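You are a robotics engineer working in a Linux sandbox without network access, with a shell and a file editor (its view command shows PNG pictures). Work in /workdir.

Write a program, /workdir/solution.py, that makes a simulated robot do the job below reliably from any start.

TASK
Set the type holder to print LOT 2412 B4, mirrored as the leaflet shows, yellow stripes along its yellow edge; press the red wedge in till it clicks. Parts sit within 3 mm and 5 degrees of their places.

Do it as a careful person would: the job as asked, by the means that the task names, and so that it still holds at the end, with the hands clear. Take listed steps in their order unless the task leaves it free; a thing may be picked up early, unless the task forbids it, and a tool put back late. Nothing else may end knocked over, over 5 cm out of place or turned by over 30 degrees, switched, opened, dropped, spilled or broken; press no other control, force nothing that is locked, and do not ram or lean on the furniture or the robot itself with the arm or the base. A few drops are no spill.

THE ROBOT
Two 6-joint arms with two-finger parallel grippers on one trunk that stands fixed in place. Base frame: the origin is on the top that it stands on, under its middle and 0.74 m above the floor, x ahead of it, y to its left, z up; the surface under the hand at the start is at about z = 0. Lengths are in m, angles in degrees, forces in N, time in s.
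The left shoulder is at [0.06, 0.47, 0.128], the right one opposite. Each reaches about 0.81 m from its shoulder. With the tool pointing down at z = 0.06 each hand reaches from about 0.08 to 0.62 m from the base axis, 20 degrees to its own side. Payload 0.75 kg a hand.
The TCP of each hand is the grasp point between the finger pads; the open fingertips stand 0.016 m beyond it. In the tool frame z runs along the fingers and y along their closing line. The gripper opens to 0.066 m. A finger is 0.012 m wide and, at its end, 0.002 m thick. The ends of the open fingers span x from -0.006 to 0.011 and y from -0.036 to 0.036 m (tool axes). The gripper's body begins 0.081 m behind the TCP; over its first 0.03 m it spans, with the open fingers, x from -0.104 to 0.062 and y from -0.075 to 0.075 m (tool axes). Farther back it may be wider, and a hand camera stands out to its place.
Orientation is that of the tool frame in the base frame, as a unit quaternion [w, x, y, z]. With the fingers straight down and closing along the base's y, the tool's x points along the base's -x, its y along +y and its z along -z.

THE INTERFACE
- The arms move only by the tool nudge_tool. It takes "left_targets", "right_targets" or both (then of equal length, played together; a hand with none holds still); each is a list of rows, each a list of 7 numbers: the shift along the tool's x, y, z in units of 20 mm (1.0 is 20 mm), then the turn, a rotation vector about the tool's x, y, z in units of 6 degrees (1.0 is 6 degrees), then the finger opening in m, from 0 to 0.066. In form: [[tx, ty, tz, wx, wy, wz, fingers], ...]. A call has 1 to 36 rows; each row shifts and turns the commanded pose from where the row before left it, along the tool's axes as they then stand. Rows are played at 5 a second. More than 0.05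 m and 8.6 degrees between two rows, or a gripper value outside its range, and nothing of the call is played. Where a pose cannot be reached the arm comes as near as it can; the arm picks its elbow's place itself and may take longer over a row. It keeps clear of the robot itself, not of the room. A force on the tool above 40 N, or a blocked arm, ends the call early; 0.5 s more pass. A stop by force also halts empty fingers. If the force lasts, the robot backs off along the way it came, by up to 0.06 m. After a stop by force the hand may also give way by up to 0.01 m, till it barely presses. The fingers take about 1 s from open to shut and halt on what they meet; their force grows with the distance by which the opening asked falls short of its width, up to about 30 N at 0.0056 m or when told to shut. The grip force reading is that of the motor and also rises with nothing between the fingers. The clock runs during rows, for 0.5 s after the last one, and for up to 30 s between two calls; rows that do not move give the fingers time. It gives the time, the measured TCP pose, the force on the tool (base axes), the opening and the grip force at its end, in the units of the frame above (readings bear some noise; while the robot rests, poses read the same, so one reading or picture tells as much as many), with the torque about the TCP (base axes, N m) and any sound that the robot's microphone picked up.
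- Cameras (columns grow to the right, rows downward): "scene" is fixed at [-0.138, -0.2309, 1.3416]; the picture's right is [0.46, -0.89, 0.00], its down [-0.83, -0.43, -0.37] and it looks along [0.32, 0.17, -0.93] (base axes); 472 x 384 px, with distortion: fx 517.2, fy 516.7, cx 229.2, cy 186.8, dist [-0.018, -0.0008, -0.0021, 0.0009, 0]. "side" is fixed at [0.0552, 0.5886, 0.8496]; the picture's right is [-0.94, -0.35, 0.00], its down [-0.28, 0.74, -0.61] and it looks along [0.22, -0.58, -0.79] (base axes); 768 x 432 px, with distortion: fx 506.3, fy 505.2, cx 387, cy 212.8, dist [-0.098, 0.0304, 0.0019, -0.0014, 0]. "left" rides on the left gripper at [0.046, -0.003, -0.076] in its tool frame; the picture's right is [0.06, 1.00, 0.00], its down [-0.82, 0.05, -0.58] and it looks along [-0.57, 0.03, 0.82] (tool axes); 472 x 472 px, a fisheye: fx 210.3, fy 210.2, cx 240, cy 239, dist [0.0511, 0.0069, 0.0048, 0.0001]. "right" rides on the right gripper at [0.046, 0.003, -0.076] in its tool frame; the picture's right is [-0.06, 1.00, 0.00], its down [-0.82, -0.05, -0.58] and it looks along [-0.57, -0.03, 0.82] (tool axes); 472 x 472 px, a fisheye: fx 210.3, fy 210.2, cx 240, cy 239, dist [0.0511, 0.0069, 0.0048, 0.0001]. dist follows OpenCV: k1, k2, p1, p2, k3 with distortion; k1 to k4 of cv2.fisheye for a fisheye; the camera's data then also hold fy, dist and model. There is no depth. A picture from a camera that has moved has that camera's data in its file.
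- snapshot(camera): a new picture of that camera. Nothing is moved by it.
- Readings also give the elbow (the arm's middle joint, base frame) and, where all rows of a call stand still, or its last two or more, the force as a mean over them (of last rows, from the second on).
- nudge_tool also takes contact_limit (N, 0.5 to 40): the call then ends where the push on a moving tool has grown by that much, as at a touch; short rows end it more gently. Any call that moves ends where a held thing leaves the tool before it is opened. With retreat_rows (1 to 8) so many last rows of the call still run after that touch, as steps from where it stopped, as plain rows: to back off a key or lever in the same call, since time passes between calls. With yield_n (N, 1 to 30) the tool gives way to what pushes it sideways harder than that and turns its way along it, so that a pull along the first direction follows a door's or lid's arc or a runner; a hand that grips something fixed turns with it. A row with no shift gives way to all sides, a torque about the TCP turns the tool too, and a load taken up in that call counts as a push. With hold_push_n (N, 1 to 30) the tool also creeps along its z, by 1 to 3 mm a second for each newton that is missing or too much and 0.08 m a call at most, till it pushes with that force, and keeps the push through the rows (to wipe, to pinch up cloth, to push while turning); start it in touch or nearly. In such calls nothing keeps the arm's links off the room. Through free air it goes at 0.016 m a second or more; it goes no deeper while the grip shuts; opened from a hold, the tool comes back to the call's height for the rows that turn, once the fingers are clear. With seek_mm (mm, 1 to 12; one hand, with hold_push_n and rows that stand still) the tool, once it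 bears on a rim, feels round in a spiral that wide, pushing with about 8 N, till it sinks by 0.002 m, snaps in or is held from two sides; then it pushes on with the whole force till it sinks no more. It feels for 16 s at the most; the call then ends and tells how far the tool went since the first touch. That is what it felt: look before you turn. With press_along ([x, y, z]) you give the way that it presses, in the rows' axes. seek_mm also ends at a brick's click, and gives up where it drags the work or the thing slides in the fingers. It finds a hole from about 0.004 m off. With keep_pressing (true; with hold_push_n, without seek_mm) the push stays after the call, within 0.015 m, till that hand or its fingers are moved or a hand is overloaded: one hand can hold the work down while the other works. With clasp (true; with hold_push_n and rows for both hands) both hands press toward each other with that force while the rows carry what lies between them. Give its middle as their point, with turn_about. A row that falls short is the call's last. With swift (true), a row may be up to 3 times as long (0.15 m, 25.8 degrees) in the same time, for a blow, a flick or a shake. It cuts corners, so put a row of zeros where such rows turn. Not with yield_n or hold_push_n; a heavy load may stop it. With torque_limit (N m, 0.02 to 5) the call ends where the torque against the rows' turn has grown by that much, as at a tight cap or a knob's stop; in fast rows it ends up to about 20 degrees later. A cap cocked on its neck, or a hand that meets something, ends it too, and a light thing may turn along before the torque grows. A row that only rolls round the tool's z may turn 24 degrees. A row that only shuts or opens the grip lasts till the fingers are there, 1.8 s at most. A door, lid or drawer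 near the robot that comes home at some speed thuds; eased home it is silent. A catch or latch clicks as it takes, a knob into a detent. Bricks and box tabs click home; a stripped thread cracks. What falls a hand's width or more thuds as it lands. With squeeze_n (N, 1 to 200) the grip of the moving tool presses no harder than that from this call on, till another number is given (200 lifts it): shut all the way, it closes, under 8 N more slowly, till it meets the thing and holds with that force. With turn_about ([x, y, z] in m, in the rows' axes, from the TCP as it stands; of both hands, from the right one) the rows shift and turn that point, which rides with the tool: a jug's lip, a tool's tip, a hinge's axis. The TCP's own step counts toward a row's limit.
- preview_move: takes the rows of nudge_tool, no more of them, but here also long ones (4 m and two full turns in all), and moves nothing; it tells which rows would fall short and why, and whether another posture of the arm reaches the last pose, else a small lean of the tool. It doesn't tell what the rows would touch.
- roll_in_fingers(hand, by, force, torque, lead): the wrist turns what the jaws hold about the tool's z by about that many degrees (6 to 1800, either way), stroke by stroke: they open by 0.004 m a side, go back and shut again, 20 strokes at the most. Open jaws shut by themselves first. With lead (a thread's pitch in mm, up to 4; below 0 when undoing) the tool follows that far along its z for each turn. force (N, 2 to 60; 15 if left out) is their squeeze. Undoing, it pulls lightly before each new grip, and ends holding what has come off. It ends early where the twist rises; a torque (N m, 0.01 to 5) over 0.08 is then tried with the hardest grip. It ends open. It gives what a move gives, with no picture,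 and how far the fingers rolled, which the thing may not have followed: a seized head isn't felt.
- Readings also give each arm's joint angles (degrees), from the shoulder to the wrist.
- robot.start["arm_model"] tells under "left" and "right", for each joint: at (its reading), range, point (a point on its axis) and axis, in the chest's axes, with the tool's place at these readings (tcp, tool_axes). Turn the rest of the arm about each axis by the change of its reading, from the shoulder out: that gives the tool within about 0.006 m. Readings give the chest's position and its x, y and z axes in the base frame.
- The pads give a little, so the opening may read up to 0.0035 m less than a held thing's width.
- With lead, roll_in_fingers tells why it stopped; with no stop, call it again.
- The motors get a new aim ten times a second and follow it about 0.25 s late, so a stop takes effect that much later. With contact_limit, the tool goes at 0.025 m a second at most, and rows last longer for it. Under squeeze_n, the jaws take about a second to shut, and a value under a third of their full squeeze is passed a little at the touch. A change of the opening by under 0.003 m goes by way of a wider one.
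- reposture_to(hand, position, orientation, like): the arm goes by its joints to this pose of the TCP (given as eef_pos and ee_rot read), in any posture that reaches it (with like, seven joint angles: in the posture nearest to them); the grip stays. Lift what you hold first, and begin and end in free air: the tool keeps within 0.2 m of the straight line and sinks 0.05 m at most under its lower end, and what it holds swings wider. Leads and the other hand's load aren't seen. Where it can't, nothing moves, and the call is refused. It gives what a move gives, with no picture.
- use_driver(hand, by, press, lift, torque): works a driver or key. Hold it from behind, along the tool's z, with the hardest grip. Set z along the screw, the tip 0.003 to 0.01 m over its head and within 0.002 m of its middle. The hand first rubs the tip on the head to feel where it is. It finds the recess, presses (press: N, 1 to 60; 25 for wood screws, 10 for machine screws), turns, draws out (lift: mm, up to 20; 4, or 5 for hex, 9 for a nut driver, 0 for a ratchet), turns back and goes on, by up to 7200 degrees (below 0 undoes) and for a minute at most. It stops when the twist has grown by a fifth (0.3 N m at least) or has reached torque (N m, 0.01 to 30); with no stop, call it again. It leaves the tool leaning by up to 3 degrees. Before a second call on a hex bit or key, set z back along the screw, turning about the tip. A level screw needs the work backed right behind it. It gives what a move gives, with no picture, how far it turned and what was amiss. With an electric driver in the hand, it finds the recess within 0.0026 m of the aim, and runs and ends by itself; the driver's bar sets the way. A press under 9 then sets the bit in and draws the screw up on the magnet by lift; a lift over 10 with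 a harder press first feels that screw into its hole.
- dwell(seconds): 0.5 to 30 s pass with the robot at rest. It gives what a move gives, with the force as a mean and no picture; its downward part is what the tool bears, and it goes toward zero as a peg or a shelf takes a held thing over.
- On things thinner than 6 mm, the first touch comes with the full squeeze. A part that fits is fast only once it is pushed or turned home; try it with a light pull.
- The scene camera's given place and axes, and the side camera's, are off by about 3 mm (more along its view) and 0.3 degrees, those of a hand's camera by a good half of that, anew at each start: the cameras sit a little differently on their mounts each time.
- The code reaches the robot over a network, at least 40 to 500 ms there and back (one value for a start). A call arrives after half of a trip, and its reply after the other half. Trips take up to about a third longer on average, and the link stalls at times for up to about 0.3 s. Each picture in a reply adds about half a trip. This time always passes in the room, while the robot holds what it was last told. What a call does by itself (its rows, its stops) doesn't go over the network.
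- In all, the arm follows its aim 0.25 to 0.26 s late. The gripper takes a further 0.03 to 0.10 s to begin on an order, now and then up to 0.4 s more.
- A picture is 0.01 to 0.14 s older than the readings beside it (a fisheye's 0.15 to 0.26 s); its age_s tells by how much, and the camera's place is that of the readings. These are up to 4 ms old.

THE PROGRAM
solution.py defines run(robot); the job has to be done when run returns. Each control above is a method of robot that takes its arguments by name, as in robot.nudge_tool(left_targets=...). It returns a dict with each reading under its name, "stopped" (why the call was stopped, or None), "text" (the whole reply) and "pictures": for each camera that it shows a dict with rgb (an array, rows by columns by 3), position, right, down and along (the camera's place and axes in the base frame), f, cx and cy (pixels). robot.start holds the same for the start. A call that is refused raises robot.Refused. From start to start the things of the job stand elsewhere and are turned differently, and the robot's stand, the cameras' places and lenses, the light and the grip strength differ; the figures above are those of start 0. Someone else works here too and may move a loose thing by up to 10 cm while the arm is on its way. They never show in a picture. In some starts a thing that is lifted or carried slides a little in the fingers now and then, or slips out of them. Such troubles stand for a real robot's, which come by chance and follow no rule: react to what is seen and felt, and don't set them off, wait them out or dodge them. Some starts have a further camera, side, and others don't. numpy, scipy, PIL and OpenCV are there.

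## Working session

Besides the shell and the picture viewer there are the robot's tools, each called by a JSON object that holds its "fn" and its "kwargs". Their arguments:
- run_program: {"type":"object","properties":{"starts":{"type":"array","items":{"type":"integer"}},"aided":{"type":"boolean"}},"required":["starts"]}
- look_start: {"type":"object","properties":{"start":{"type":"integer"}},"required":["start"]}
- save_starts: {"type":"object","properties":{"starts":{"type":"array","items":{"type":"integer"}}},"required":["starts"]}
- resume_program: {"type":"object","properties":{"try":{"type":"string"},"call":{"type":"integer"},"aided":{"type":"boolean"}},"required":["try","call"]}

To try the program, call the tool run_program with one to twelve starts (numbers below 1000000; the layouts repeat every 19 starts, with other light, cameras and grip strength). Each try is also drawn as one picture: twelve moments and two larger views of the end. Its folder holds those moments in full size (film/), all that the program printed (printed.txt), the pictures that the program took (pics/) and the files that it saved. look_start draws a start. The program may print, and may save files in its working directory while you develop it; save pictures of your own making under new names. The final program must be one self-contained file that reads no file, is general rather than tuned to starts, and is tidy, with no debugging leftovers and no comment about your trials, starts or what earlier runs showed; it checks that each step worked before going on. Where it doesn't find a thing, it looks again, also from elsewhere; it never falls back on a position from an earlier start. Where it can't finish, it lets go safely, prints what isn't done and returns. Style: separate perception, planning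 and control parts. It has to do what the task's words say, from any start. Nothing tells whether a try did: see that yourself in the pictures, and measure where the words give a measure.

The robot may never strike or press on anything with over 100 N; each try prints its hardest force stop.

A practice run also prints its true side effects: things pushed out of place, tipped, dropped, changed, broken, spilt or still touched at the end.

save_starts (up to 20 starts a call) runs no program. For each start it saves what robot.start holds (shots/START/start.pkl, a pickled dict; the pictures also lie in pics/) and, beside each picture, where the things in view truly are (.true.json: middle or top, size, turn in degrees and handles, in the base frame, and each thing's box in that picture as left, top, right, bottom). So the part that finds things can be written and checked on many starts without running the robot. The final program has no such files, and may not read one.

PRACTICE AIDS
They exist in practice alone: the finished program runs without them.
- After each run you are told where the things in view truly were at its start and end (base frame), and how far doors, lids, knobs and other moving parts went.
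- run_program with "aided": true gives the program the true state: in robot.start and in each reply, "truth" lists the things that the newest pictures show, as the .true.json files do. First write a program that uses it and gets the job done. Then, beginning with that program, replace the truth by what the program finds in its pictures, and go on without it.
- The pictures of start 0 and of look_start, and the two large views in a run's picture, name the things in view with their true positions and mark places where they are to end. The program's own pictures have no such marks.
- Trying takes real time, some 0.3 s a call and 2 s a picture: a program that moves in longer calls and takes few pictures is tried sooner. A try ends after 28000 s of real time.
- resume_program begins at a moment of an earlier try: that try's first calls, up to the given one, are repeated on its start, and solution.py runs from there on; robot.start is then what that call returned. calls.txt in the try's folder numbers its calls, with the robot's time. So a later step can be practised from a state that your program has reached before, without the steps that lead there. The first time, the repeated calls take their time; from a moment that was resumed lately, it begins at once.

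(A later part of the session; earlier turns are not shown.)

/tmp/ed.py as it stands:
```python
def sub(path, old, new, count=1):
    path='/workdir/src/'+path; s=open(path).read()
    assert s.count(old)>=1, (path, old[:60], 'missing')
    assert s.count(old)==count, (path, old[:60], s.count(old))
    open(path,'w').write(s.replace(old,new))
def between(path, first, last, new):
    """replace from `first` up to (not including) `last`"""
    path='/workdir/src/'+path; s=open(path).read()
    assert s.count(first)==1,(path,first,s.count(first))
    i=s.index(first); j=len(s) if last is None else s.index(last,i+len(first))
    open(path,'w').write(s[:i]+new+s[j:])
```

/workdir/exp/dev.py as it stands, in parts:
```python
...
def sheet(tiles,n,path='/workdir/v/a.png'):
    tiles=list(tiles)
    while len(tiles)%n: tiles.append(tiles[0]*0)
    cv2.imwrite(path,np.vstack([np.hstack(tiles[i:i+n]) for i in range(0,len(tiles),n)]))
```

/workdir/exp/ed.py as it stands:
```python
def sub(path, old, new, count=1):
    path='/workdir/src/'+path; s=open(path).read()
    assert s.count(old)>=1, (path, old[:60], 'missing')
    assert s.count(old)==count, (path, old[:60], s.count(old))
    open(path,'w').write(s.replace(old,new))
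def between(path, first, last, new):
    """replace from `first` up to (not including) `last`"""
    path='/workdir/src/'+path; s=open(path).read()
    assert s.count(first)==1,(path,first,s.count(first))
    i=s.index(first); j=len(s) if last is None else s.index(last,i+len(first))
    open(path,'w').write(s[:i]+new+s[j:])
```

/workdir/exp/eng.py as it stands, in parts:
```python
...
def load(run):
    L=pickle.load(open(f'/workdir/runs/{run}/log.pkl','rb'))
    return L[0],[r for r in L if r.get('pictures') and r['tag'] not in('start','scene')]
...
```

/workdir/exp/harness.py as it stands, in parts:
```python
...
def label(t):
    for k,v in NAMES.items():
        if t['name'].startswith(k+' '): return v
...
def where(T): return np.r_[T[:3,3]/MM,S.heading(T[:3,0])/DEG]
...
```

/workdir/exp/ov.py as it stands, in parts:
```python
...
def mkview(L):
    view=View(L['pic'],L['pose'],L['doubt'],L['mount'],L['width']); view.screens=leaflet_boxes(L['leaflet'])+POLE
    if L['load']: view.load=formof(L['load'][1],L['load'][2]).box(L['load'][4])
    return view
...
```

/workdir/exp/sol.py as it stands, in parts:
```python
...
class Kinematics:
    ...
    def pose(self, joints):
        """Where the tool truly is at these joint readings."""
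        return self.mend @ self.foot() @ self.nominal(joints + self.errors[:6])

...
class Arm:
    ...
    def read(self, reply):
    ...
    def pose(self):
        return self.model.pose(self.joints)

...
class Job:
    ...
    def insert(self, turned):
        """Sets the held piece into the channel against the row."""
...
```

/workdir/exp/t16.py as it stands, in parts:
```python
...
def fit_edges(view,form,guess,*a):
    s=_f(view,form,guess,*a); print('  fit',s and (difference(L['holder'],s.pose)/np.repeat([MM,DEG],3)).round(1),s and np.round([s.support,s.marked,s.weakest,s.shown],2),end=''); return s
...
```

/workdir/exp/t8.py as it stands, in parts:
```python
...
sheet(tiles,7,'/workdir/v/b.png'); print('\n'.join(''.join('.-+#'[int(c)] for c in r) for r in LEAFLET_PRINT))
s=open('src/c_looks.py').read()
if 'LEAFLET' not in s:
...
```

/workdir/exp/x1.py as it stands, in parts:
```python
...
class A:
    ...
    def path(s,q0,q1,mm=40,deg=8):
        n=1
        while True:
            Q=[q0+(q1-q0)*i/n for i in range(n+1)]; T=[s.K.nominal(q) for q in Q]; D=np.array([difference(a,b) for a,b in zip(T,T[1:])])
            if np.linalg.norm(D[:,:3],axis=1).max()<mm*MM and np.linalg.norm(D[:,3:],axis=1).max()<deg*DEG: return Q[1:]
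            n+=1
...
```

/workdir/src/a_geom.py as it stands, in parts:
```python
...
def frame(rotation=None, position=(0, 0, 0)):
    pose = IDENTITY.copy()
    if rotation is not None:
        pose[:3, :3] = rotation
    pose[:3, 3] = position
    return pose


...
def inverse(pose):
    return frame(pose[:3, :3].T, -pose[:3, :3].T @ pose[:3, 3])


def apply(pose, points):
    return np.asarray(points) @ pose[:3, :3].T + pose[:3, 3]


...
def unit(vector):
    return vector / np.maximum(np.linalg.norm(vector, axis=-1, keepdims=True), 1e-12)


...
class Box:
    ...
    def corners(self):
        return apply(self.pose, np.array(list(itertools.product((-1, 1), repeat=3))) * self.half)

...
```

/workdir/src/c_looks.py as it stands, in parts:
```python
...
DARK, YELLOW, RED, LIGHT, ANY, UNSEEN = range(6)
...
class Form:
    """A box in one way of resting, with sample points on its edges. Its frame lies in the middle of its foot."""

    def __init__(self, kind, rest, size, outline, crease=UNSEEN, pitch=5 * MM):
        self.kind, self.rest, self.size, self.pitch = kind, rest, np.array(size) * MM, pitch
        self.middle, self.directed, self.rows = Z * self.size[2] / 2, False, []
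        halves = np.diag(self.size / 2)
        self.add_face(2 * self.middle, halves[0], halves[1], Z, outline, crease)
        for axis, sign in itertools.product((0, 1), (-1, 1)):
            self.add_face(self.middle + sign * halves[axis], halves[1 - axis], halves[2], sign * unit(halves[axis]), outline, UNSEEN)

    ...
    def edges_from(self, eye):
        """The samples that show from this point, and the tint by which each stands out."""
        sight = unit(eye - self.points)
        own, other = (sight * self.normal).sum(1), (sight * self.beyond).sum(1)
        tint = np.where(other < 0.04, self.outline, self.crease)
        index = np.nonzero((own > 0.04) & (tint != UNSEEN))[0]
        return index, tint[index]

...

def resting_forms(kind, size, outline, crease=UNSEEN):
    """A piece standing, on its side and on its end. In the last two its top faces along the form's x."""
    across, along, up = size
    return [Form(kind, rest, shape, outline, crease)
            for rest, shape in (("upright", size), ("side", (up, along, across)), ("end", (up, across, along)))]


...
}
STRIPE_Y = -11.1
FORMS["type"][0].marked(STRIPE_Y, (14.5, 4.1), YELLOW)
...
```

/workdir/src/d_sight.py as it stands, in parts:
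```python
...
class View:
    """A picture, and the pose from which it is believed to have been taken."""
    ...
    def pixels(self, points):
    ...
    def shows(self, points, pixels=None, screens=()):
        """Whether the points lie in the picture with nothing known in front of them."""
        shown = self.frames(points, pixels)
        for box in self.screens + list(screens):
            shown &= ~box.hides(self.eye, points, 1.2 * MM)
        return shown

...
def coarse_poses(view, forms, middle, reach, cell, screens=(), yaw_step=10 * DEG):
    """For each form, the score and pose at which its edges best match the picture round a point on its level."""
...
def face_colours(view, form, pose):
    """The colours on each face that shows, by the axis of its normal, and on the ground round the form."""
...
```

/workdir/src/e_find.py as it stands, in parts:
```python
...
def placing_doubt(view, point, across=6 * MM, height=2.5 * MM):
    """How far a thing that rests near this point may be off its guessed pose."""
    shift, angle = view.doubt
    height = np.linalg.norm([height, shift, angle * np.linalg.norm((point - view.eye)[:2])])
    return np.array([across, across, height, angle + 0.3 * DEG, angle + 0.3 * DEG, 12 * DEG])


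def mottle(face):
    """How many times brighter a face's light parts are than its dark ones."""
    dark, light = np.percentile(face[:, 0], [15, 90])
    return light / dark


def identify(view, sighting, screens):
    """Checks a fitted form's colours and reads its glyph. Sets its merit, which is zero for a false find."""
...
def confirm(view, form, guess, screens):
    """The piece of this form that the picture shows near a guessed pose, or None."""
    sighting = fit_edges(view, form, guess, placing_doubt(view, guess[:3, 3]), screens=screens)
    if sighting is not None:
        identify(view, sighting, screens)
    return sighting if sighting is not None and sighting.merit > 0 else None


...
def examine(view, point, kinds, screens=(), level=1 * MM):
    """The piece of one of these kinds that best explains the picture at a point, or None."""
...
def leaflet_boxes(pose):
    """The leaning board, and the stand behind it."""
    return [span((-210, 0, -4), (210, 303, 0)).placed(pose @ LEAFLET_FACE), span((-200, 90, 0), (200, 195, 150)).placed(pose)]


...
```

```bash
cd /workdir; cat > exp/t18.py <<'EOF'
# lying types: merits of each lying form, started from the coarse search, against truth
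__name__='x'
exec(open('/workdir/exp/ov.py').read())
LL=pickle.load(open(f'/workdir/exp/looks_{sys.argv[1]}.pkl','rb'))
for L in LL[:int(sys.argv[2])]:
    if L['load']: continue
    view=mkview(L)
    for t in L['truth']:
        if label(t) and t['tilt']>45:
            c=np.array(t['centre']); r=np.linalg.norm(c-view.eye); el=np.degrees(np.arcsin((view.eye-c)[2]/r))
            if r>.33 or el<40 or not view.shows(c[None]).all(): continue
            rest='down' if t['tilt']>135 else 'side' if c[2]-t['foot_top_z'][0]<.0095 else 'end'
            forms=FORMS['type'][1:]; msg=f"{L['n']:3d} {rest} r{r:.2f} el{el:.0f} z{t['foot_top_z'][0]/MM:.0f}"
            for (sc,g),f in zip(coarse_poses(view,forms,np.r_[c[:2],1*MM],12*MM,1.25*MM),forms):
                s=fit_edges(view,f,g,placing_doubt(view,g[:3,3]))
                if s:
                    identify(view,s,()); sl=unit(view.eye-c)@s.pose[:3,0]
                    msg+=f" | {f.rest} c{sc:.2f} s{s.support:.2f} w{s.weakest:.2f} sh{s.shown:.2f} m{s.merit:.2f} z{s.pose[2,3]/MM:4.1f}"+(f' sl{sl:.1f}' if f.rest=='side' else '')
            print(msg)
EOF
python3 exp/t18.py 011_start5 80
```

```text
  5 side r0.24 el65 z0 | side c0.61 s0.75 w0.30 sh1.00 m0.75 z 1.1 sl-0.4 | end c0.48 s0.49 w0.37 sh1.00 m0.49 z 1.0 | down c0.62 s0.63 w0.14 sh1.00 m0.00 z 0.5
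 11 side r0.28 el54 z0 | side c0.57 s0.83 w0.75 sh0.73 m0.83 z 1.5 sl0.5 | end c0.43 s0.56 w0.34 sh0.73 m0.56 z 2.6 | down c0.59 s0.61 w0.15 sh0.73 m0.00 z 0.0
 13 side r0.21 el79 z0 | side c0.65 s0.63 w0.54 sh1.00 m0.63 z 0.9 sl0.2 | end c0.47 s0.55 w0.23 sh1.00 m0.55 z 2.2 | down c0.53 s0.61 w0.48 sh1.00 m0.61 z 1.3
 39 side r0.18 el61 z0 | side c0.65 s0.73 w0.47 sh1.00 m0.73 z 0.7 sl0.5 | end c0.50 s0.56 w0.31 sh1.00 m0.56 z 2.4 | down c0.65 s0.74 w0.48 sh1.00 m0.74 z 0.2
 40 side r0.12 el42 z0 | side c0.79 s0.68 w0.09 sh1.00 m0.00 z-0.7 sl-0.7 | end c0.41 s0.18 w0.02 sh1.00 m0.00 z 1.4 | down c0.55 s0.51 w0.14 sh1.00 m0.00 z-1.3
 43 down r0.16 el84 z0 | side c0.57 s0.60 w0.23 sh1.00 m0.00 z 3.0 sl0.1 | end c0.52 s0.48 w0.04 sh1.00 m0.00 z 2.0 | down c0.64 s0.73 w0.46 sh1.00 m0.73 z 1.4
 44 down r0.16 el81 z0 | side c0.63 s0.56 w0.28 sh1.00 m0.56 z 2.0 sl0.0 | end c0.58 s0.64 w0.07 sh1.00 m0.00 z 2.1 | down c0.63 s0.65 w0.42 sh1.00 m0.65 z-1.6
 46 down r0.23 el85 z0 | side c0.55 s0.73 w0.62 sh1.00 m0.73 z 1.7 sl0.1 | end c0.50 s0.59 w0.05 sh1.00 m0.00 z 1.8 | down c0.64 s0.83 w0.75 sh1.00 m0.83 z 1.3
 50 side r0.17 el84 z0 | side c0.70 s0.84 w0.83 sh1.00 m0.84 z 2.0 sl0.1 | end c0.51 s0.61 w0.00 sh1.00 m0.00 z-1.2 | down c0.59 s0.57 w0.00 sh1.00 m0.00 z 0.4
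 51 side r0.18 el48 z0 | side c0.74 s0.77 w0.39 sh1.00 m0.77 z 0.2 sl-0.7 | end c0.46 s0.42 w0.32 sh1.00 m0.42 z 2.2 | down c0.69 s0.67 w0.38 sh1.00 m0.67 z-0.3
 52 side r0.12 el85 z0 | side c0.70 s0.84 w0.79 sh1.00 m0.84 z 1.1 sl-0.1 | end c0.44 s0.59 w0.00 sh1.00 m0.00 z 5.3 | down c0.51 s0.43 w0.12 sh1.00 m0.00 z-1.8
 53 side r0.10 el82 z0 | side c0.56 s0.59 w0.17 sh1.00 m0.00 z-0.2 sl-0.1 | end c0.54 s0.53 w0.04 sh1.00 m0.00 z 2.4 | down c0.46 s0.47 w0.00 sh1.00 m0.00 z 4.6
 54 side r0.23 el88 z0 | side c0.67 s0.83 w0.67 sh1.00 m0.83 z 1.7 sl-0.0 | end c0.49 s0.64 w0.02 sh1.00 m0.00 z 0.1 | down c0.49 s0.61 w0.10 sh1.00 m0.00 z 1.1
 55 side r0.18 el58 z0 | side c0.69 s0.74 w0.46 sh1.00 m0.74 z 0.8 sl0.5 | end c0.50 s0.57 w0.20 sh1.00 m0.57 z 2.2 | down c0.70 s0.83 w0.73 sh1.00 m0.83 z 0.5
 56 side r0.13 el82 z0 | side c0.69 s0.87 w0.85 sh1.00 m0.87 z 1.5 sl0.1 | end c0.47 s0.65 w0.04 sh1.00 m0.00 z 6.5 | down c0.58 s0.44 w0.12 sh1.00 m0.00 z 1.6
 57 side r0.18 el57 z0 | side c0.71 s0.75 w0.62 sh1.00 m0.75 z 0.4 sl0.5 | end c0.46 s0.44 w0.27 sh1.00 m0.44 z 3.6 | down c0.73 s0.85 w0.58 sh1.00 m0.85 z 0.7
 58 side r0.13 el80 z0 | side c0.64 s0.74 w0.59 sh1.00 m0.74 z-0.1 sl0.2 | end c0.49 s0.64 w0.00 sh1.00 m0.00 z 4.6 | down c0.55 s0.60 w0.02 sh1.00 m0.00 z 5.1
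 59 side r0.18 el57 z0 | side c0.65 s0.75 w0.54 sh1.00 m0.75 z 0.2 sl-0.4 | end c0.52 s0.41 w0.12 sh1.00 m0.00 z 0.1 | down c0.60 s0.60 w0.51 sh1.00 m0.60 z 1.2
 60 side r0.12 el81 z0 | side c0.65 s0.86 w0.83 sh1.00 m0.86 z 1.9 sl0.1 | end c0.46 s0.47 w0.01 sh1.00 m0.00 z 1.6 | down c0.52 s0.58 w0.00 sh1.00 m0.00 z-1.3
 61 side r0.10 el78 z0 | side c0.59 s0.49 w0.04 sh1.00 m0.00 z 0.7 sl0.2 | end c0.46 s0.63 w0.06 sh1.00 m0.00 z 3.2 | down c0.47 s0.49 w0.02 sh1.00 m0.00 z 2.1
 62 side r0.22 el64 z0 | side c0.77 s0.90 w0.84 sh1.00 m0.90 z 0.3 sl0.2 | end c0.60 s0.50 w0.38 sh1.00 m0.50 z 1.8 | down c0.74 s0.68 w0.00 sh1.00 m0.00 z 2.3
 63 side r0.13 el80 z0 | side c0.65 s0.88 w0.85 sh1.00 m0.88 z 1.8 sl0.1 | end c0.50 s0.68 w0.00 sh1.00 m0.00 z 5.5 | down c0.51 s0.61 w0.06 sh1.00 m0.00 z-1.1
 64 side r0.10 el78 z0 | side c0.59 s0.70 w0.06 sh1.00 m0.00 z 0.9 sl0.2 | end c0.44 s0.56 w0.09 sh1.00 m0.00 z 2.7 | down c0.50 s0.56 w0.05 sh1.00 m0.00 z 2.0
 66 down r0.13 el49 z0 | side c0.85 s0.62 w0.27 sh1.00 m0.62 z 1.2 sl-0.7 | end c0.52 s0.45 w0.10 sh1.00 m0.00 z 4.1 | down c0.85 s0.73 w0.08 sh1.00 m0.00 z 0.5
 67 down r0.22 el88 z0 | side c0.61 s0.74 w0.54 sh1.00 m0.74 z 1.5 sl0.0 | end c0.50 s0.64 w0.02 sh1.00 m0.00 z 1.2 | down c0.53 s0.80 w0.62 sh1.00 m0.80 z 0.9
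 68 down r0.13 el79 z0 | side c0.57 s0.69 w0.41 sh1.00 m0.00 z 4.0 sl0.2 | end c0.58 s0.47 w0.00 sh1.00 m0.00 z 1.6 | down c0.69 s0.79 w0.74 sh1.00 m0.79 z 1.8
 69 down r0.10 el77 z0 | side c0.53 s0.57 w0.01 sh1.00 m0.00 z 2.1 sl0.2 | end c0.60 s0.33 w0.02 sh1.00 m0.00 z 1.3 | down c0.62 s0.74 w0.62 sh1.00 m0.74 z 2.2
 71 side r0.13 el49 z0 | side c0.83 s0.71 w0.14 sh1.00 m0.00 z-0.5 sl-0.7 | end c0.52 s0.41 w0.15 sh1.00 m0.00 z 2.3 | down c0.76 s0.69 w0.18 sh1.00 m0.00 z-1.8
 72 side r0.23 el83 z0 | side c0.66 s0.77 w0.46 sh1.00 m0.77 z 1.1 sl0.1 | end c0.50 s0.67 w0.39 sh1.00 m0.67 z 2.2 | down c0.50 s0.61 w0.38 sh1.00 m0.61 z 1.4
 73 side r0.18 el56 z0 | side c0.71 s0.81 w0.63 sh1.00 m0.81 z 0.5 sl0.6 | end c0.49 s0.49 w0.18 sh1.00 m0.00 z 2.5 | down c0.72 s0.77 w0.44 sh1.00 m0.77 z-0.1
 74 side r0.12 el79 z0 | side c0.58 s0.62 w0.56 sh1.00 m0.62 z 0.7 sl0.2 | end c0.50 s0.69 w0.00 sh1.00 m0.00 z 4.3 | down c0.52 s0.39 w0.02 sh1.00 m0.00 z-0.1
 75 side r0.23 el62 z0 | side c0.81 s0.92 w0.92 sh1.00 m0.92 z 0.5 sl-0.2 | end c0.70 s0.58 w0.07 sh1.00 m0.00 z 2.5 | down c0.59 s0.66 w0.28 sh1.00 m0.66 z 1.1
 76 side r0.18 el50 z0 | side c0.68 s0.69 w0.40 sh1.00 m0.69 z-0.6 sl0.5 | end c0.47 s0.41 w0.00 sh1.00 m0.00 z 3.3 | down c0.62 s0.49 w0.23 sh1.00 m0.49 z 0.5
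 77 side r0.12 el80 z0 | side c0.56 s0.84 w0.81 sh1.00 m0.84 z 1.9 sl0.2 | end c0.54 s0.46 w0.01 sh1.00 m0.00 z 1.0 | down c0.45 s0.43 w0.12 sh1.00 m0.00 z-1.3
 78 side r0.10 el78 z0 | side c0.54 s0.77 w0.04 sh1.00 m0.00 z 0.5 sl0.2 | end c0.54 s0.50 w0.01 sh1.00 m0.00 z 0.1 | down c0.53 s0.66 w0.06 sh1.00 m0.00 z-2.9
```

```bash
cd /workdir; cat > exp/t19.py <<'EOF'
__name__='x'
exec(open('/workdir/exp/ov.py').read())
LL=pickle.load(open(f'/workdir/exp/looks_{sys.argv[1]}.pkl','rb')); T=[]
for i in map(int,sys.argv[2:]):
    L=LL[i-1]; view=mkview(L); t=[t for t in L['truth'] if label(t) and t['tilt']>45][0]; c=np.array(t['centre'])
    f=FORMS['type'][3 if t['tilt']>135 else 1]
    g=coarse_poses(view,[f],np.r_[c[:2],1*MM],12*MM,1.25*MM)[0][1]; s=fit_edges(view,f,g,placing_doubt(view,g[:3,3]))
    u=view.pixels(c[None])[0]; k=np.linalg.norm(c-view.eye)*26; A=np.array([[k,0,130-k*u[0]],[0,k,130-k*u[1]]]); im=cv2.warpAffine(L['pic']['rgb'][...,::-1].copy(),A,(260,260),flags=cv2.INTER_CUBIC)
    im=(255*(im/255)**.7).astype(np.uint8)
    j,_=f.edges_from(apply(inverse(s.pose),view.eye))
    for p in view.pixels(apply(s.pose,f.points[j])): cv2.circle(im,tuple(((p*k+A[:,2])*8).astype(int)),8,(0,255,0),-1,cv2.LINE_AA,3)
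    cv2.putText(im,f'{i} {f.rest}',(3,16),0,.5,(0,0,255),1); T.append(im)
sheet(T,5)
EOF
python3 exp/t19.py 011_start5 39 40 51 55 57 59 66 71 73 76 53 61 64 78 69
```

```text
(no output)
```

View /workdir/v/a.png

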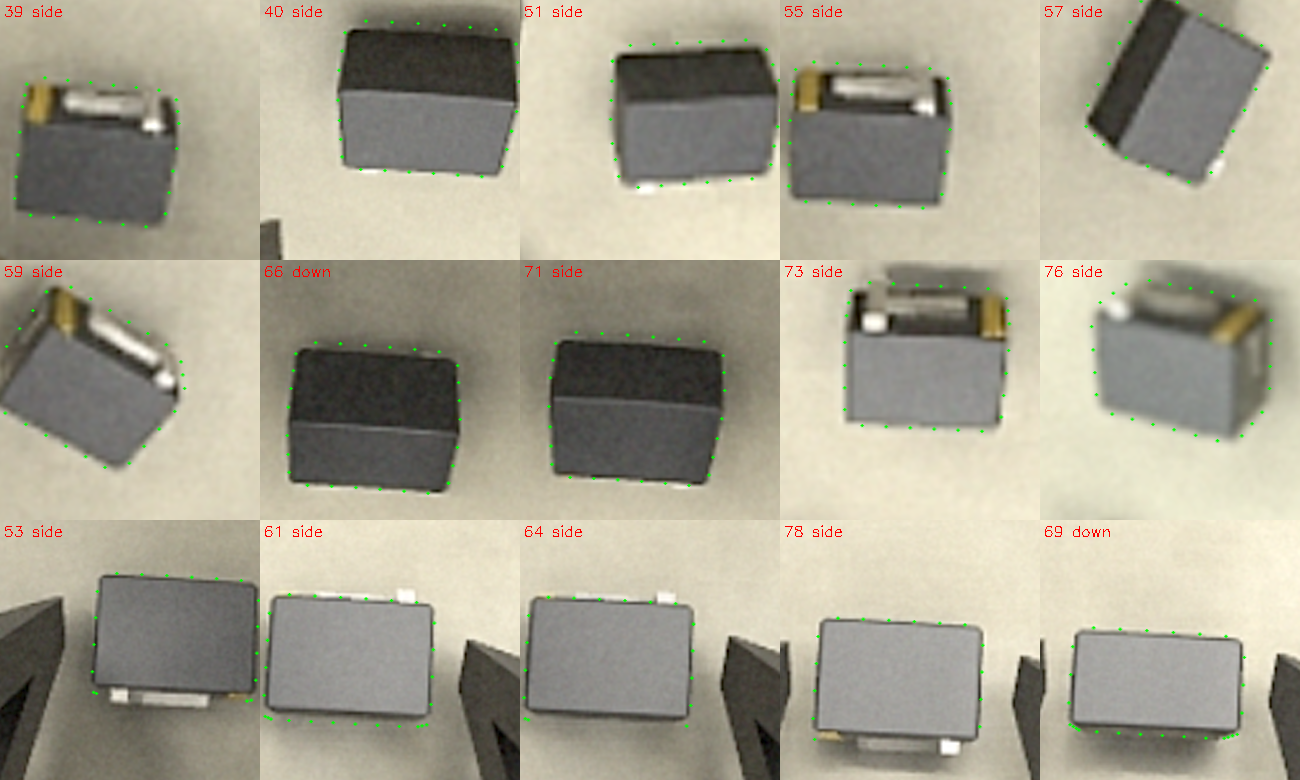

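```bash
cd /workdir; python3 exp/t11.py 2>&1 | tail -7; cp -r src src_bak1; python3 - <<'EOF'
import sys; sys.path.insert(0,'exp')
from ed import *
sub('c_looks.py','''        """The samples that show from this point, and the tint by which each stands out."""
        sight = unit(eye - self.points)
        own, other = (sight * self.normal).sum(1), (sight * self.beyond).sum(1)
        tint = np.where(other < 0.04, self.outline, self.crease)
        index = np.nonzero((own > 0.04) & (tint != UNSEEN))[0]''','''        """The samples that show from this point, and the tint by which each stands out. A grazed face mirrors the ground."""
        sight = unit(eye - self.points)
        own, other = (sight * self.normal).sum(1), (sight * self.beyond).sum(1)
        tint = np.where(other < self.grazed, self.outline, self.crease)
        index = np.nonzero((own > self.grazed) & (tint != UNSEEN))[0]''')
sub('c_looks.py','''    def __init__(self, kind, rest, size, outline, crease=UNSEEN, pitch=5 * MM):
        self.kind, self.rest, self.size, self.pitch = kind, rest, np.array(size) * MM, pitch''','''    def __init__(self, kind, rest, size, outline, crease=UNSEEN, pitch=5 * MM, grazed=0.04):
        self.kind, self.rest, self.size, self.pitch, self.grazed = kind, rest, np.array(size) * MM, pitch, grazed''')
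between('c_looks.py','def resting_forms','STRIPE_Y =','''def resting_sizes(size):
    """A piece standing, on its side and on its end. In the last two its top faces along the form's x."""
    across, along, up = size
    return [("upright", size), ("side", (up, along, across)), ("end", (up, across, along))]


TYPE_SIZE = (15.6, 27.6, 20.4)
FORMS = {
    "type": [Form("type", "upright", TYPE_SIZE, DARK)]
    + [Form("type", rest, size, DARK, ANY, grazed=0.25) for rest, size in resting_sizes(TYPE_SIZE)[1:] + [("down", TYPE_SIZE)]],
    "space": [Form("space", rest, size, ANY, ANY) for rest, size in resting_sizes((9.4, 27.2, 17.8))],
    "wedge": [Form("wedge", rest, size, RED) for rest, size in resting_sizes((15.4, 27.4, 24.4))],
}
''')
EOF
python3 exp/t18.py 011_start5 80 | sed 's/ sh1.00//g'; python3 exp/t11.py 2>&1 | tail -7
```

```text
time [0.92, 1.04, 0.91, 0.95]
plain {'ok': np.int64(147), 'wrong': np.int64(2), 'miss': np.int64(2), 'false': 0}
marginal {'ok': np.int64(41), 'wrong': np.int64(1), 'miss': np.int64(0), 'false': 0}
type 151 mean [ 0.05 -0.15 -0.33 -0.36  1.08] sd [1.13 1.21 1.8  1.79 0.14] min merit [0.67 0.85]
space 33 mean [ 0.   -0.11  0.64  0.27  0.88] sd [0.49 0.61 0.52 0.74 0.04] min merit [0.77 0.82]
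wedge 4 mean [0.01 0.44 1.04 0.37 0.85] sd [0.41 0.53 0.5  0.48 0.03] min merit [0.81 0.82]
  5 side r0.24 el65 z0 | side c0.59 s0.65 w0.37 m0.65 z 1.1 sl-0.4 | end c0.43 s0.49 w0.02 m0.00 z 1.5 | down c0.50 s0.55 w0.23 m0.55 z 1.6
 11 side r0.28 el54 z0 | side c0.53 s0.55 w0.45 sh0.83 m0.55 z-0.6 sl0.5 | end c0.42 s0.44 w0.24 sh0.76 m0.44 z 1.1 | down c0.53 s0.55 w0.41 sh0.83 m0.55 z 0.6
 13 side r0.21 el79 z0 | side c0.66 s0.80 w0.75 m0.80 z 1.4 sl0.2 | end c0.50 s0.62 w0.02 m0.00 z 0.2 | down c0.48 s0.60 w0.38 m0.60 z 0.7
 39 side r0.18 el61 z0 | side c0.64 s0.72 w0.58 m0.72 z 1.5 sl0.5 | end c0.46 s0.55 w0.40 m0.55 z 1.1 | down c0.56 s0.64 w0.41 m0.64 z-0.9
 40 side r0.12 el42 z0 | side c0.74 s0.74 w0.54 m0.74 z 0.5 sl-0.7 | end c0.38 s0.22 w0.02 m0.00 z 2.0 | down c0.47 s0.36 w0.01 m0.00 z-0.1
 43 down r0.16 el84 z0 | side c0.57 s0.60 w0.23 m0.00 z 3.0 sl0.1 | end c0.52 s0.48 w0.04 m0.00 z 2.0 | down c0.53 s0.73 w0.46 m0.73 z 1.4
 44 down r0.16 el81 z0 | side c0.63 s0.63 w0.21 m0.63 z 2.6 sl0.0 | end c0.56 s0.57 w0.13 m0.00 z 1.7 | down c0.61 s0.73 w0.44 m0.73 z 0.9
 46 down r0.23 el85 z0 | side c0.55 s0.73 w0.62 m0.73 z 1.7 sl0.1 | end c0.50 s0.59 w0.05 m0.00 z 1.8 | down c0.51 s0.83 w0.75 m0.83 z 1.3
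 50 side r0.17 el84 z0 | side c0.70 s0.84 w0.83 m0.84 z 2.0 sl0.1 | end c0.51 s0.61 w0.00 m0.00 z-1.2 | down c0.48 s0.58 w0.02 m0.00 z 0.3
 51 side r0.18 el48 z0 | side c0.75 s0.65 w0.51 m0.65 z 2.7 sl-0.7 | end c0.40 s0.51 w0.11 m0.00 z 1.7 | down c0.64 s0.58 w0.45 m0.58 z-0.8
 52 side r0.12 el85 z0 | side c0.70 s0.84 w0.79 m0.84 z 1.1 sl-0.1 | end c0.44 s0.59 w0.00 m0.00 z 5.3 | down c0.51 s0.59 w0.02 m0.00 z-2.0
 53 side r0.10 el82 z0 | side c0.56 s0.77 w0.71 m0.77 z 1.0 sl-0.1 | end c0.52 s0.52 w0.11 m0.00 z 4.8 | down c0.46 s0.59 w0.01 m0.00 z-3.4
 54 side r0.23 el88 z0 | side c0.67 s0.83 w0.67 m0.83 z 1.7 sl-0.0 | end c0.49 s0.64 w0.02 m0.00 z 0.1 | down c0.49 s0.61 w0.10 m0.00 z 1.1
 55 side r0.18 el58 z0 | side c0.68 s0.80 w0.79 m0.80 z 2.2 sl0.5 | end c0.46 s0.56 w0.41 m0.56 z 1.1 | down c0.63 s0.71 w0.46 m0.71 z-0.6
 56 side r0.13 el82 z0 | side c0.69 s0.87 w0.85 m0.87 z 1.5 sl0.1 | end c0.49 s0.49 w0.01 m0.00 z 2.2 | down c0.47 s0.59 w0.00 m0.00 z-1.7
 57 side r0.18 el57 z0 | side c0.73 s0.82 w0.63 m0.82 z 1.8 sl-0.5 | end c0.42 s0.52 w0.11 m0.00 z 1.7 | down c0.64 s0.69 w0.58 m0.69 z-0.2
 58 side r0.13 el80 z0 | side c0.72 s0.89 w0.89 m0.89 z 1.3 sl0.2 | end c0.45 s0.43 w0.01 m0.00 z 3.3 | down c0.51 s0.59 w0.00 m0.00 z-1.5
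 59 side r0.18 el57 z0 | side c0.63 s0.57 w0.31 m0.57 z 1.7 sl0.4 | end c0.51 s0.47 w0.26 m0.47 z 3.0 | down c0.58 s0.54 w0.43 m0.54 z 1.2
 60 side r0.12 el81 z0 | side c0.69 s0.86 w0.83 m0.86 z 1.9 sl0.1 | end c0.48 s0.51 w0.00 m0.00 z 1.9 | down c0.50 s0.59 w0.00 m0.00 z-1.5
 61 side r0.10 el78 z0 | side c0.62 s0.87 w0.84 m0.87 z 1.3 sl0.2 | end c0.38 s0.47 w0.07 m0.00 z 1.7 | down c0.47 s0.49 w0.00 m0.00 z 2.8
 62 side r0.22 el64 z0 | side c0.74 s0.71 w0.29 m0.71 z-0.2 sl0.2 | end c0.51 s0.40 w0.16 m0.00 z 1.2 | down c0.54 s0.50 w0.17 m0.00 z-0.4
 63 side r0.13 el80 z0 | side c0.70 s0.88 w0.85 m0.88 z 1.8 sl0.1 | end c0.47 s0.48 w0.01 m0.00 z 3.6 | down c0.51 s0.46 w0.00 m0.00 z 2.2
 64 side r0.10 el78 z0 | side c0.62 s0.86 w0.82 m0.86 z 1.5 sl0.2 | end c0.40 s0.26 w0.16 m0.00 z 2.5 | down c0.49 s0.53 w0.00 m0.00 z 2.5
 66 down r0.13 el49 z0 | side c0.70 s0.57 w0.35 m0.57 z 2.1 sl-0.7 | end c0.49 s0.41 w0.19 m0.00 z 4.4 | down c0.84 s0.75 w0.47 m0.75 z 0.1
 67 down r0.22 el88 z0 | side c0.61 s0.74 w0.54 m0.74 z 1.5 sl0.0 | end c0.50 s0.64 w0.02 m0.00 z 1.2 | down c0.53 s0.80 w0.62 m0.80 z 0.9
 68 down r0.13 el79 z0 | side c0.57 s0.69 w0.41 m0.00 z 4.0 sl0.2 | end c0.56 s0.52 w0.01 m0.00 z 0.9 | down c0.50 s0.77 w0.55 m0.77 z 0.7
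 69 down r0.10 el77 z0 | side c0.51 s0.57 w0.01 m0.00 z 2.1 sl0.2 | end c0.51 s0.57 w0.07 m0.00 z 4.1 | down c0.60 s0.83 w0.69 m0.83 z 0.6
 71 side r0.13 el49 z0 | side c0.81 s0.76 w0.55 m0.76 z 1.1 sl-0.7 | end c0.48 s0.36 w0.09 m0.00 z 3.2 | down c0.65 s0.60 w0.24 m0.60 z-4.6
 72 side r0.23 el83 z0 | side c0.69 s0.85 w0.82 m0.85 z 1.7 sl0.1 | end c0.52 s0.64 w0.05 m0.00 z 0.3 | down c0.49 s0.59 w0.00 m0.00 z 0.9
 73 side r0.18 el56 z0 | side c0.68 s0.78 w0.67 m0.78 z 1.6 sl0.6 | end c0.42 s0.43 w0.16 m0.00 z 0.5 | down c0.65 s0.58 w0.00 m0.00 z-1.1
 74 side r0.12 el79 z0 | side c0.59 s0.82 w0.75 m0.82 z 2.0 sl0.2 | end c0.45 s0.31 w0.06 m0.00 z 1.0 | down c0.51 s0.59 w0.00 m0.00 z-1.4
 75 side r0.23 el62 z0 | side c0.80 s0.77 w0.57 m0.77 z 0.2 sl-0.2 | end c0.48 s0.34 w0.02 m0.00 z 1.0 | down c0.50 s0.50 w0.04 m0.00 z-0.1
 76 side r0.18 el50 z0 | side c0.64 s0.70 w0.56 m0.70 z-0.7 sl0.5 | end c0.39 s0.28 w0.25 m0.00 z 1.2 | down c0.61 s0.34 w0.05 m0.00 z 0.3
 77 side r0.12 el80 z0 | side c0.58 s0.84 w0.81 m0.84 z 1.9 sl0.2 | end c0.48 s0.21 w0.00 m0.00 z 1.2 | down c0.51 s0.61 w0.05 m0.00 z-1.8
 78 side r0.10 el78 z0 | side c0.60 s0.78 w0.59 m0.78 z 1.4 sl0.2 | end c0.50 s0.54 w0.00 m0.00 z 4.2 | down c0.54 s0.60 w0.02 m0.00 z-2.9
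time [1.06, 1.17, 0.97, 0.97]
plain {'ok': np.int64(143), 'wrong': np.int64(3), 'miss': np.int64(5), 'false': 0}
marginal {'ok': np.int64(41), 'wrong': np.int64(1), 'miss': np.int64(0), 'false': 0}
type 147 mean [ 0.08 -0.17 -0.31 -0.29  1.08] sd [1.18 1.26 1.86 1.78 0.13] min merit [0.6  0.86]
space 33 mean [ 0.   -0.11  0.64  0.27  0.88] sd [0.49 0.61 0.52 0.74 0.04] min merit [0.77 0.82]
wedge 4 mean [0.01 0.44 1.04 0.37 0.85] sd [0.41 0.53 0.5  0.48 0.03] min merit [0.81 0.82]
```

```bash
cd /workdir; cp v/a.png v/b.png; python3 exp/t19.py 011_start5 5 11 59 62 75 51 13 76 58 39; python3 - <<'EOF'
import cv2,numpy as np
a=cv2.imread('/workdir/v/a.png'); b=cv2.imread('/workdir/v/b.png'); b=b[:160]
W=max(a.shape[1],b.shape[1]); pad=lambda i:np.pad(i,((0,0),(0,W-i.shape[1]),(0,0)))
cv2.imwrite('/workdir/v/a.png',np.vstack([pad(a),pad(b)]))
EOF
```

```text
(no output)
```

View /workdir/v/a.png

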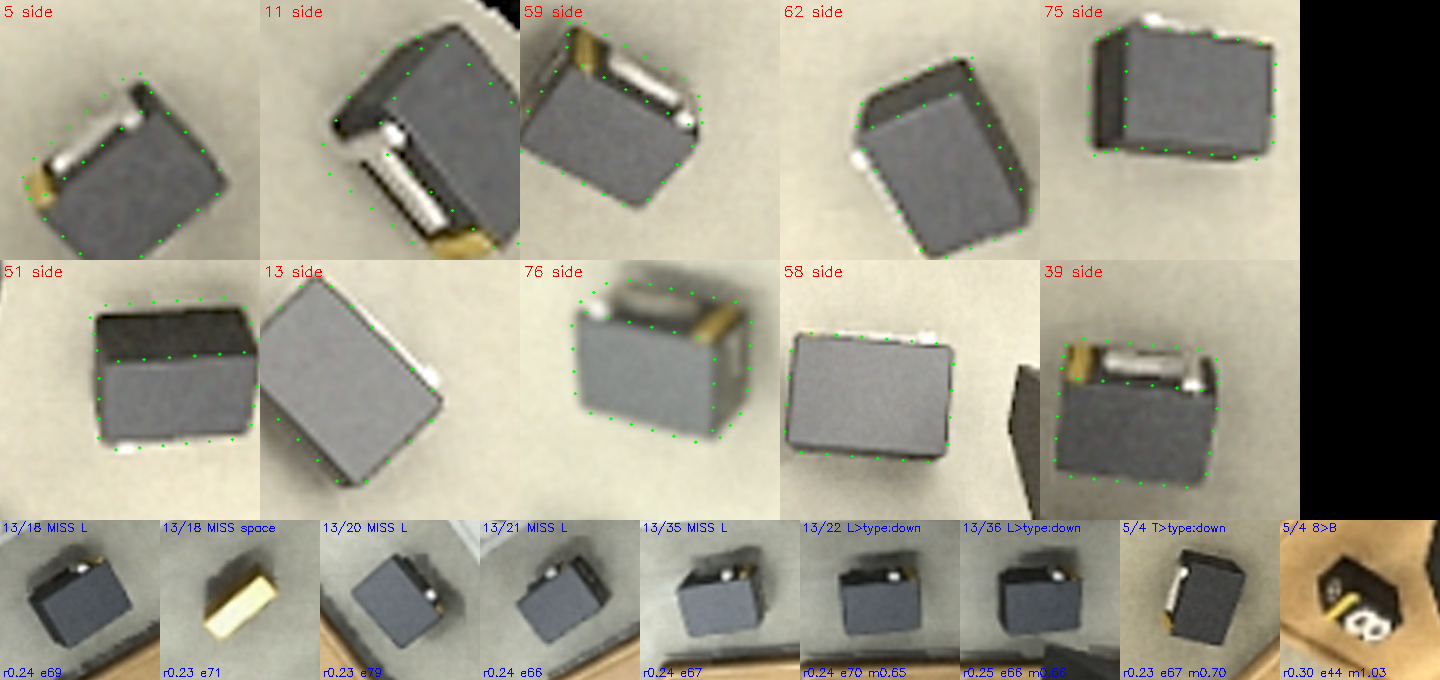

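```bash
cd /workdir; python3 - <<'EOF'
import sys; sys.path.insert(0,'exp')
from ed import *
sub('c_looks.py','''        tint = np.where(other < self.grazed, self.outline, self.crease)''','''        tint = np.where(other < 0.04, self.outline, self.crease)''')
EOF
cat > exp/t20.py <<'EOF'
# lying types over all data: winner of examine(), by parameter
__name__='x'
exec(open('/workdir/exp/ov.py').read())
cases=[]
for L in pickle.load(open(f'/workdir/exp/looks_011_start5.pkl','rb'))[:80]:
    if not L['load']: cases+=[(f"5r/{L['n']}",mkview(L),t) for t in L['truth'] if label(t) and t['tilt']>45]
for k in (5,13):
    S=pickle.load(open(glob.glob(f'/workdir/exp/set_*start{k}.pkl')[0],'rb'))
    for j,d in enumerate(S['D']):
        v=View(d['pic'],d['T'],(1*MM,.25*DEG),d['M'],d['w']); v.screens=leaflet_boxes(S['leaflet']@frame(None,-8*MM*Y))+POLE
        cases+=[(f'{k}/{j+1}',v,t) for t in S['ALL'] if label(t) and t['tilt']>45]
def ok(v,t):
    c=np.array(t['centre']); r=np.linalg.norm(c-v.eye); return r<.3 and (v.eye-c)[2]/r>.66 and v.shows(Box(frame(None,c),np.ones(3)*.013).corners()).all()
cases=[c for c in cases if ok(*c[1:])]; print(len(cases))
for g in map(float,sys.argv[1:]):
    for f in FORMS['type'][1:]: f.grazed=g
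    out=[]; M=[]; marg=[]; E=[]
    for n,v,t in cases:
        c=np.array(t['centre']); rest='down' if t['tilt']>135 else 'side'; forms=FORMS['type'][1:]; ms={}
        for (sc,gs),f in zip(coarse_poses(v,forms,np.r_[c[:2],1*MM],12*MM,1.25*MM),forms):
            s=confirm(v,f,gs,()); ms[f.rest]=s.merit if s else 0
            if s and f.rest==rest and n[:2]!='5r': E.append((s.pose[:3,3]-c*(1,1,0))/MM)
        m=ms.pop(rest); M.append(m); marg.append(m-max(ms.values()))
        if m<.62 or marg[-1]<.04: out.append(f'{n}:{m:.2f}/{max(ms.values()):.2f}')
    print(g,'merit',np.percentile(M,[5,25,50]),'margin',np.percentile(marg,[5,25,50]),'err',np.mean(E,0),np.std(E,0),out)
EOF
python3 exp/t20.py 0.25 0.45 0.6 0.66
```

```text
70
0.25 merit [0.27 0.73 0.78] margin [0.   0.09 0.3 ] err [-0.81  0.19  0.84] [0.7  0.53 0.81] ['5r/59:0.61/0.59', '5r/62:0.00/0.00', '13/18:0.82/0.83', '13/21:0.00/0.00', '13/36:0.75/0.73', '13/43:0.62/0.64', '13/44:0.00/0.00', '13/47:0.80/0.80', '13/55:0.00/0.00']
0.45 merit [0.64 0.74 0.78] margin [-0.01  0.09  0.68] err [-0.82  0.21  0.89] [0.71 0.53 0.76] ['13/18:0.82/0.83', '13/21:0.00/0.00', '13/35:0.76/0.77', '13/36:0.77/0.83', '13/43:0.62/0.64', '13/44:0.00/0.00', '13/47:0.80/0.80', '13/55:0.00/0.00']
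0.6 merit [0.64 0.74 0.78] margin [-0.01  0.09  0.7 ] err [-0.9   0.19  0.96] [0.75 0.56 0.74] ['5r/51:0.76/0.78', '13/18:0.82/0.83', '13/21:0.00/0.00', '13/29:0.81/0.81', '13/35:0.76/0.77', '13/36:0.77/0.83', '13/43:0.62/0.64', '13/44:0.00/0.00', '13/47:0.80/0.80', '13/55:0.00/0.00']
0.66 merit [0.64 0.74 0.8 ] margin [-0.01  0.09  0.7 ] err [-0.9   0.19  0.96] [0.75 0.56 0.74] ['5r/51:0.78/0.77', '13/18:0.82/0.83', '13/21:0.00/0.00', '13/29:0.81/0.82', '13/35:0.76/0.77', '13/36:0.77/0.83', '13/43:0.62/0.64', '13/44:0.00/0.00', '13/47:0.80/0.80', '13/55:0.00/0.00']
```

```bash
cd /workdir; cat >> exp/t20.py <<'EOF'
T=[]
for n,v,t in cases:
    if n in ('13/21','13/44','13/55','13/43','13/36','13/18','13/47','13/35'):
        c=np.array(t['centre']); f=FORMS['type'][1]; g=coarse_poses(v,[f],np.r_[c[:2],1*MM],12*MM,1.25*MM)[0][1]; s=fit_edges(v,f,g,placing_doubt(v,g[:3,3]))
        faces,ground=face_colours(v,f,s.pose); print(n,f's{s.support:.2f} w{s.weakest:.2f} mottle {mottle(faces[2]):.2f}',np.median(faces[2],0),np.percentile(ground,65,0),{k:round(mottle(x),2) for k,x in faces.items()})
        S=pickle.load(open(glob.glob(f'/workdir/exp/set_*start13.pkl')[0],'rb')); rgb=S['D'][int(n[3:])-1]['pic']['rgb']
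        u=v.pixels(c[None])[0]; k=np.linalg.norm(c-v.eye)*22; A=np.array([[k,0,130-k*u[0]],[0,k,130-k*u[1]]]); im=cv2.warpAffine(rgb[...,::-1].copy(),A,(260,260),flags=cv2.INTER_CUBIC)
        j,_=f.edges_from(apply(inverse(s.pose),v.eye))
        for p in v.pixels(apply(s.pose,f.points[j])): cv2.circle(im,tuple(((p*k+A[:,2])*8).astype(int)),8,(0,255,0),-1,cv2.LINE_AA,3)
        cv2.putText(im,n,(3,16),0,.5,(0,0,255),1); T.append(im)
sheet(T,4)
EOF
python3 exp/t20.py 0.45
```

```text
70
0.45 merit [0.64 0.74 0.78] margin [-0.01  0.09  0.68] err [-0.82  0.21  0.89] [0.71 0.53 0.76] ['13/18:0.82/0.83', '13/21:0.00/0.00', '13/35:0.76/0.77', '13/36:0.77/0.83', '13/43:0.62/0.64', '13/44:0.00/0.00', '13/47:0.80/0.80', '13/55:0.00/0.00']
13/18 s0.82 w0.78 mottle 1.05 [108.89  -0.07  -0.04] [178.14   0.07  -0.01] {2: np.float64(1.05)}
13/21 s0.75 w0.47 mottle 1.05 [136.88  -0.06  -0.04] [179.48   0.06  -0.01] {1: np.float64(1.14), 2: np.float64(1.05)}
13/35 s0.76 w0.69 mottle 1.04 [155.13  -0.07  -0.04] [212.93   0.06  -0.01] {0: np.float64(3.0), 2: np.float64(1.04)}
13/36 s0.77 w0.73 mottle 1.07 [105.4   -0.06  -0.04] [179.54   0.08  -0.01] {0: np.float64(2.0), 2: np.float64(1.07)}
13/43 s0.62 w0.37 mottle 1.07 [113.63  -0.06  -0.04] [176.96   0.07  -0.01] {2: np.float64(1.07)}
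13/44 s0.81 w0.65 mottle 1.04 [134.77  -0.06  -0.04] [169.96   0.06  -0.01] {1: np.float64(1.19), 2: np.float64(1.04)}
13/47 s0.80 w0.71 mottle 1.06 [113.39  -0.06  -0.04] [180.9    0.08  -0.  ] {2: np.float64(1.06)}
13/55 s0.78 w0.68 mottle 1.04 [137.9   -0.06  -0.04] [175.79   0.07  -0.01] {2: np.float64(1.04)}
```

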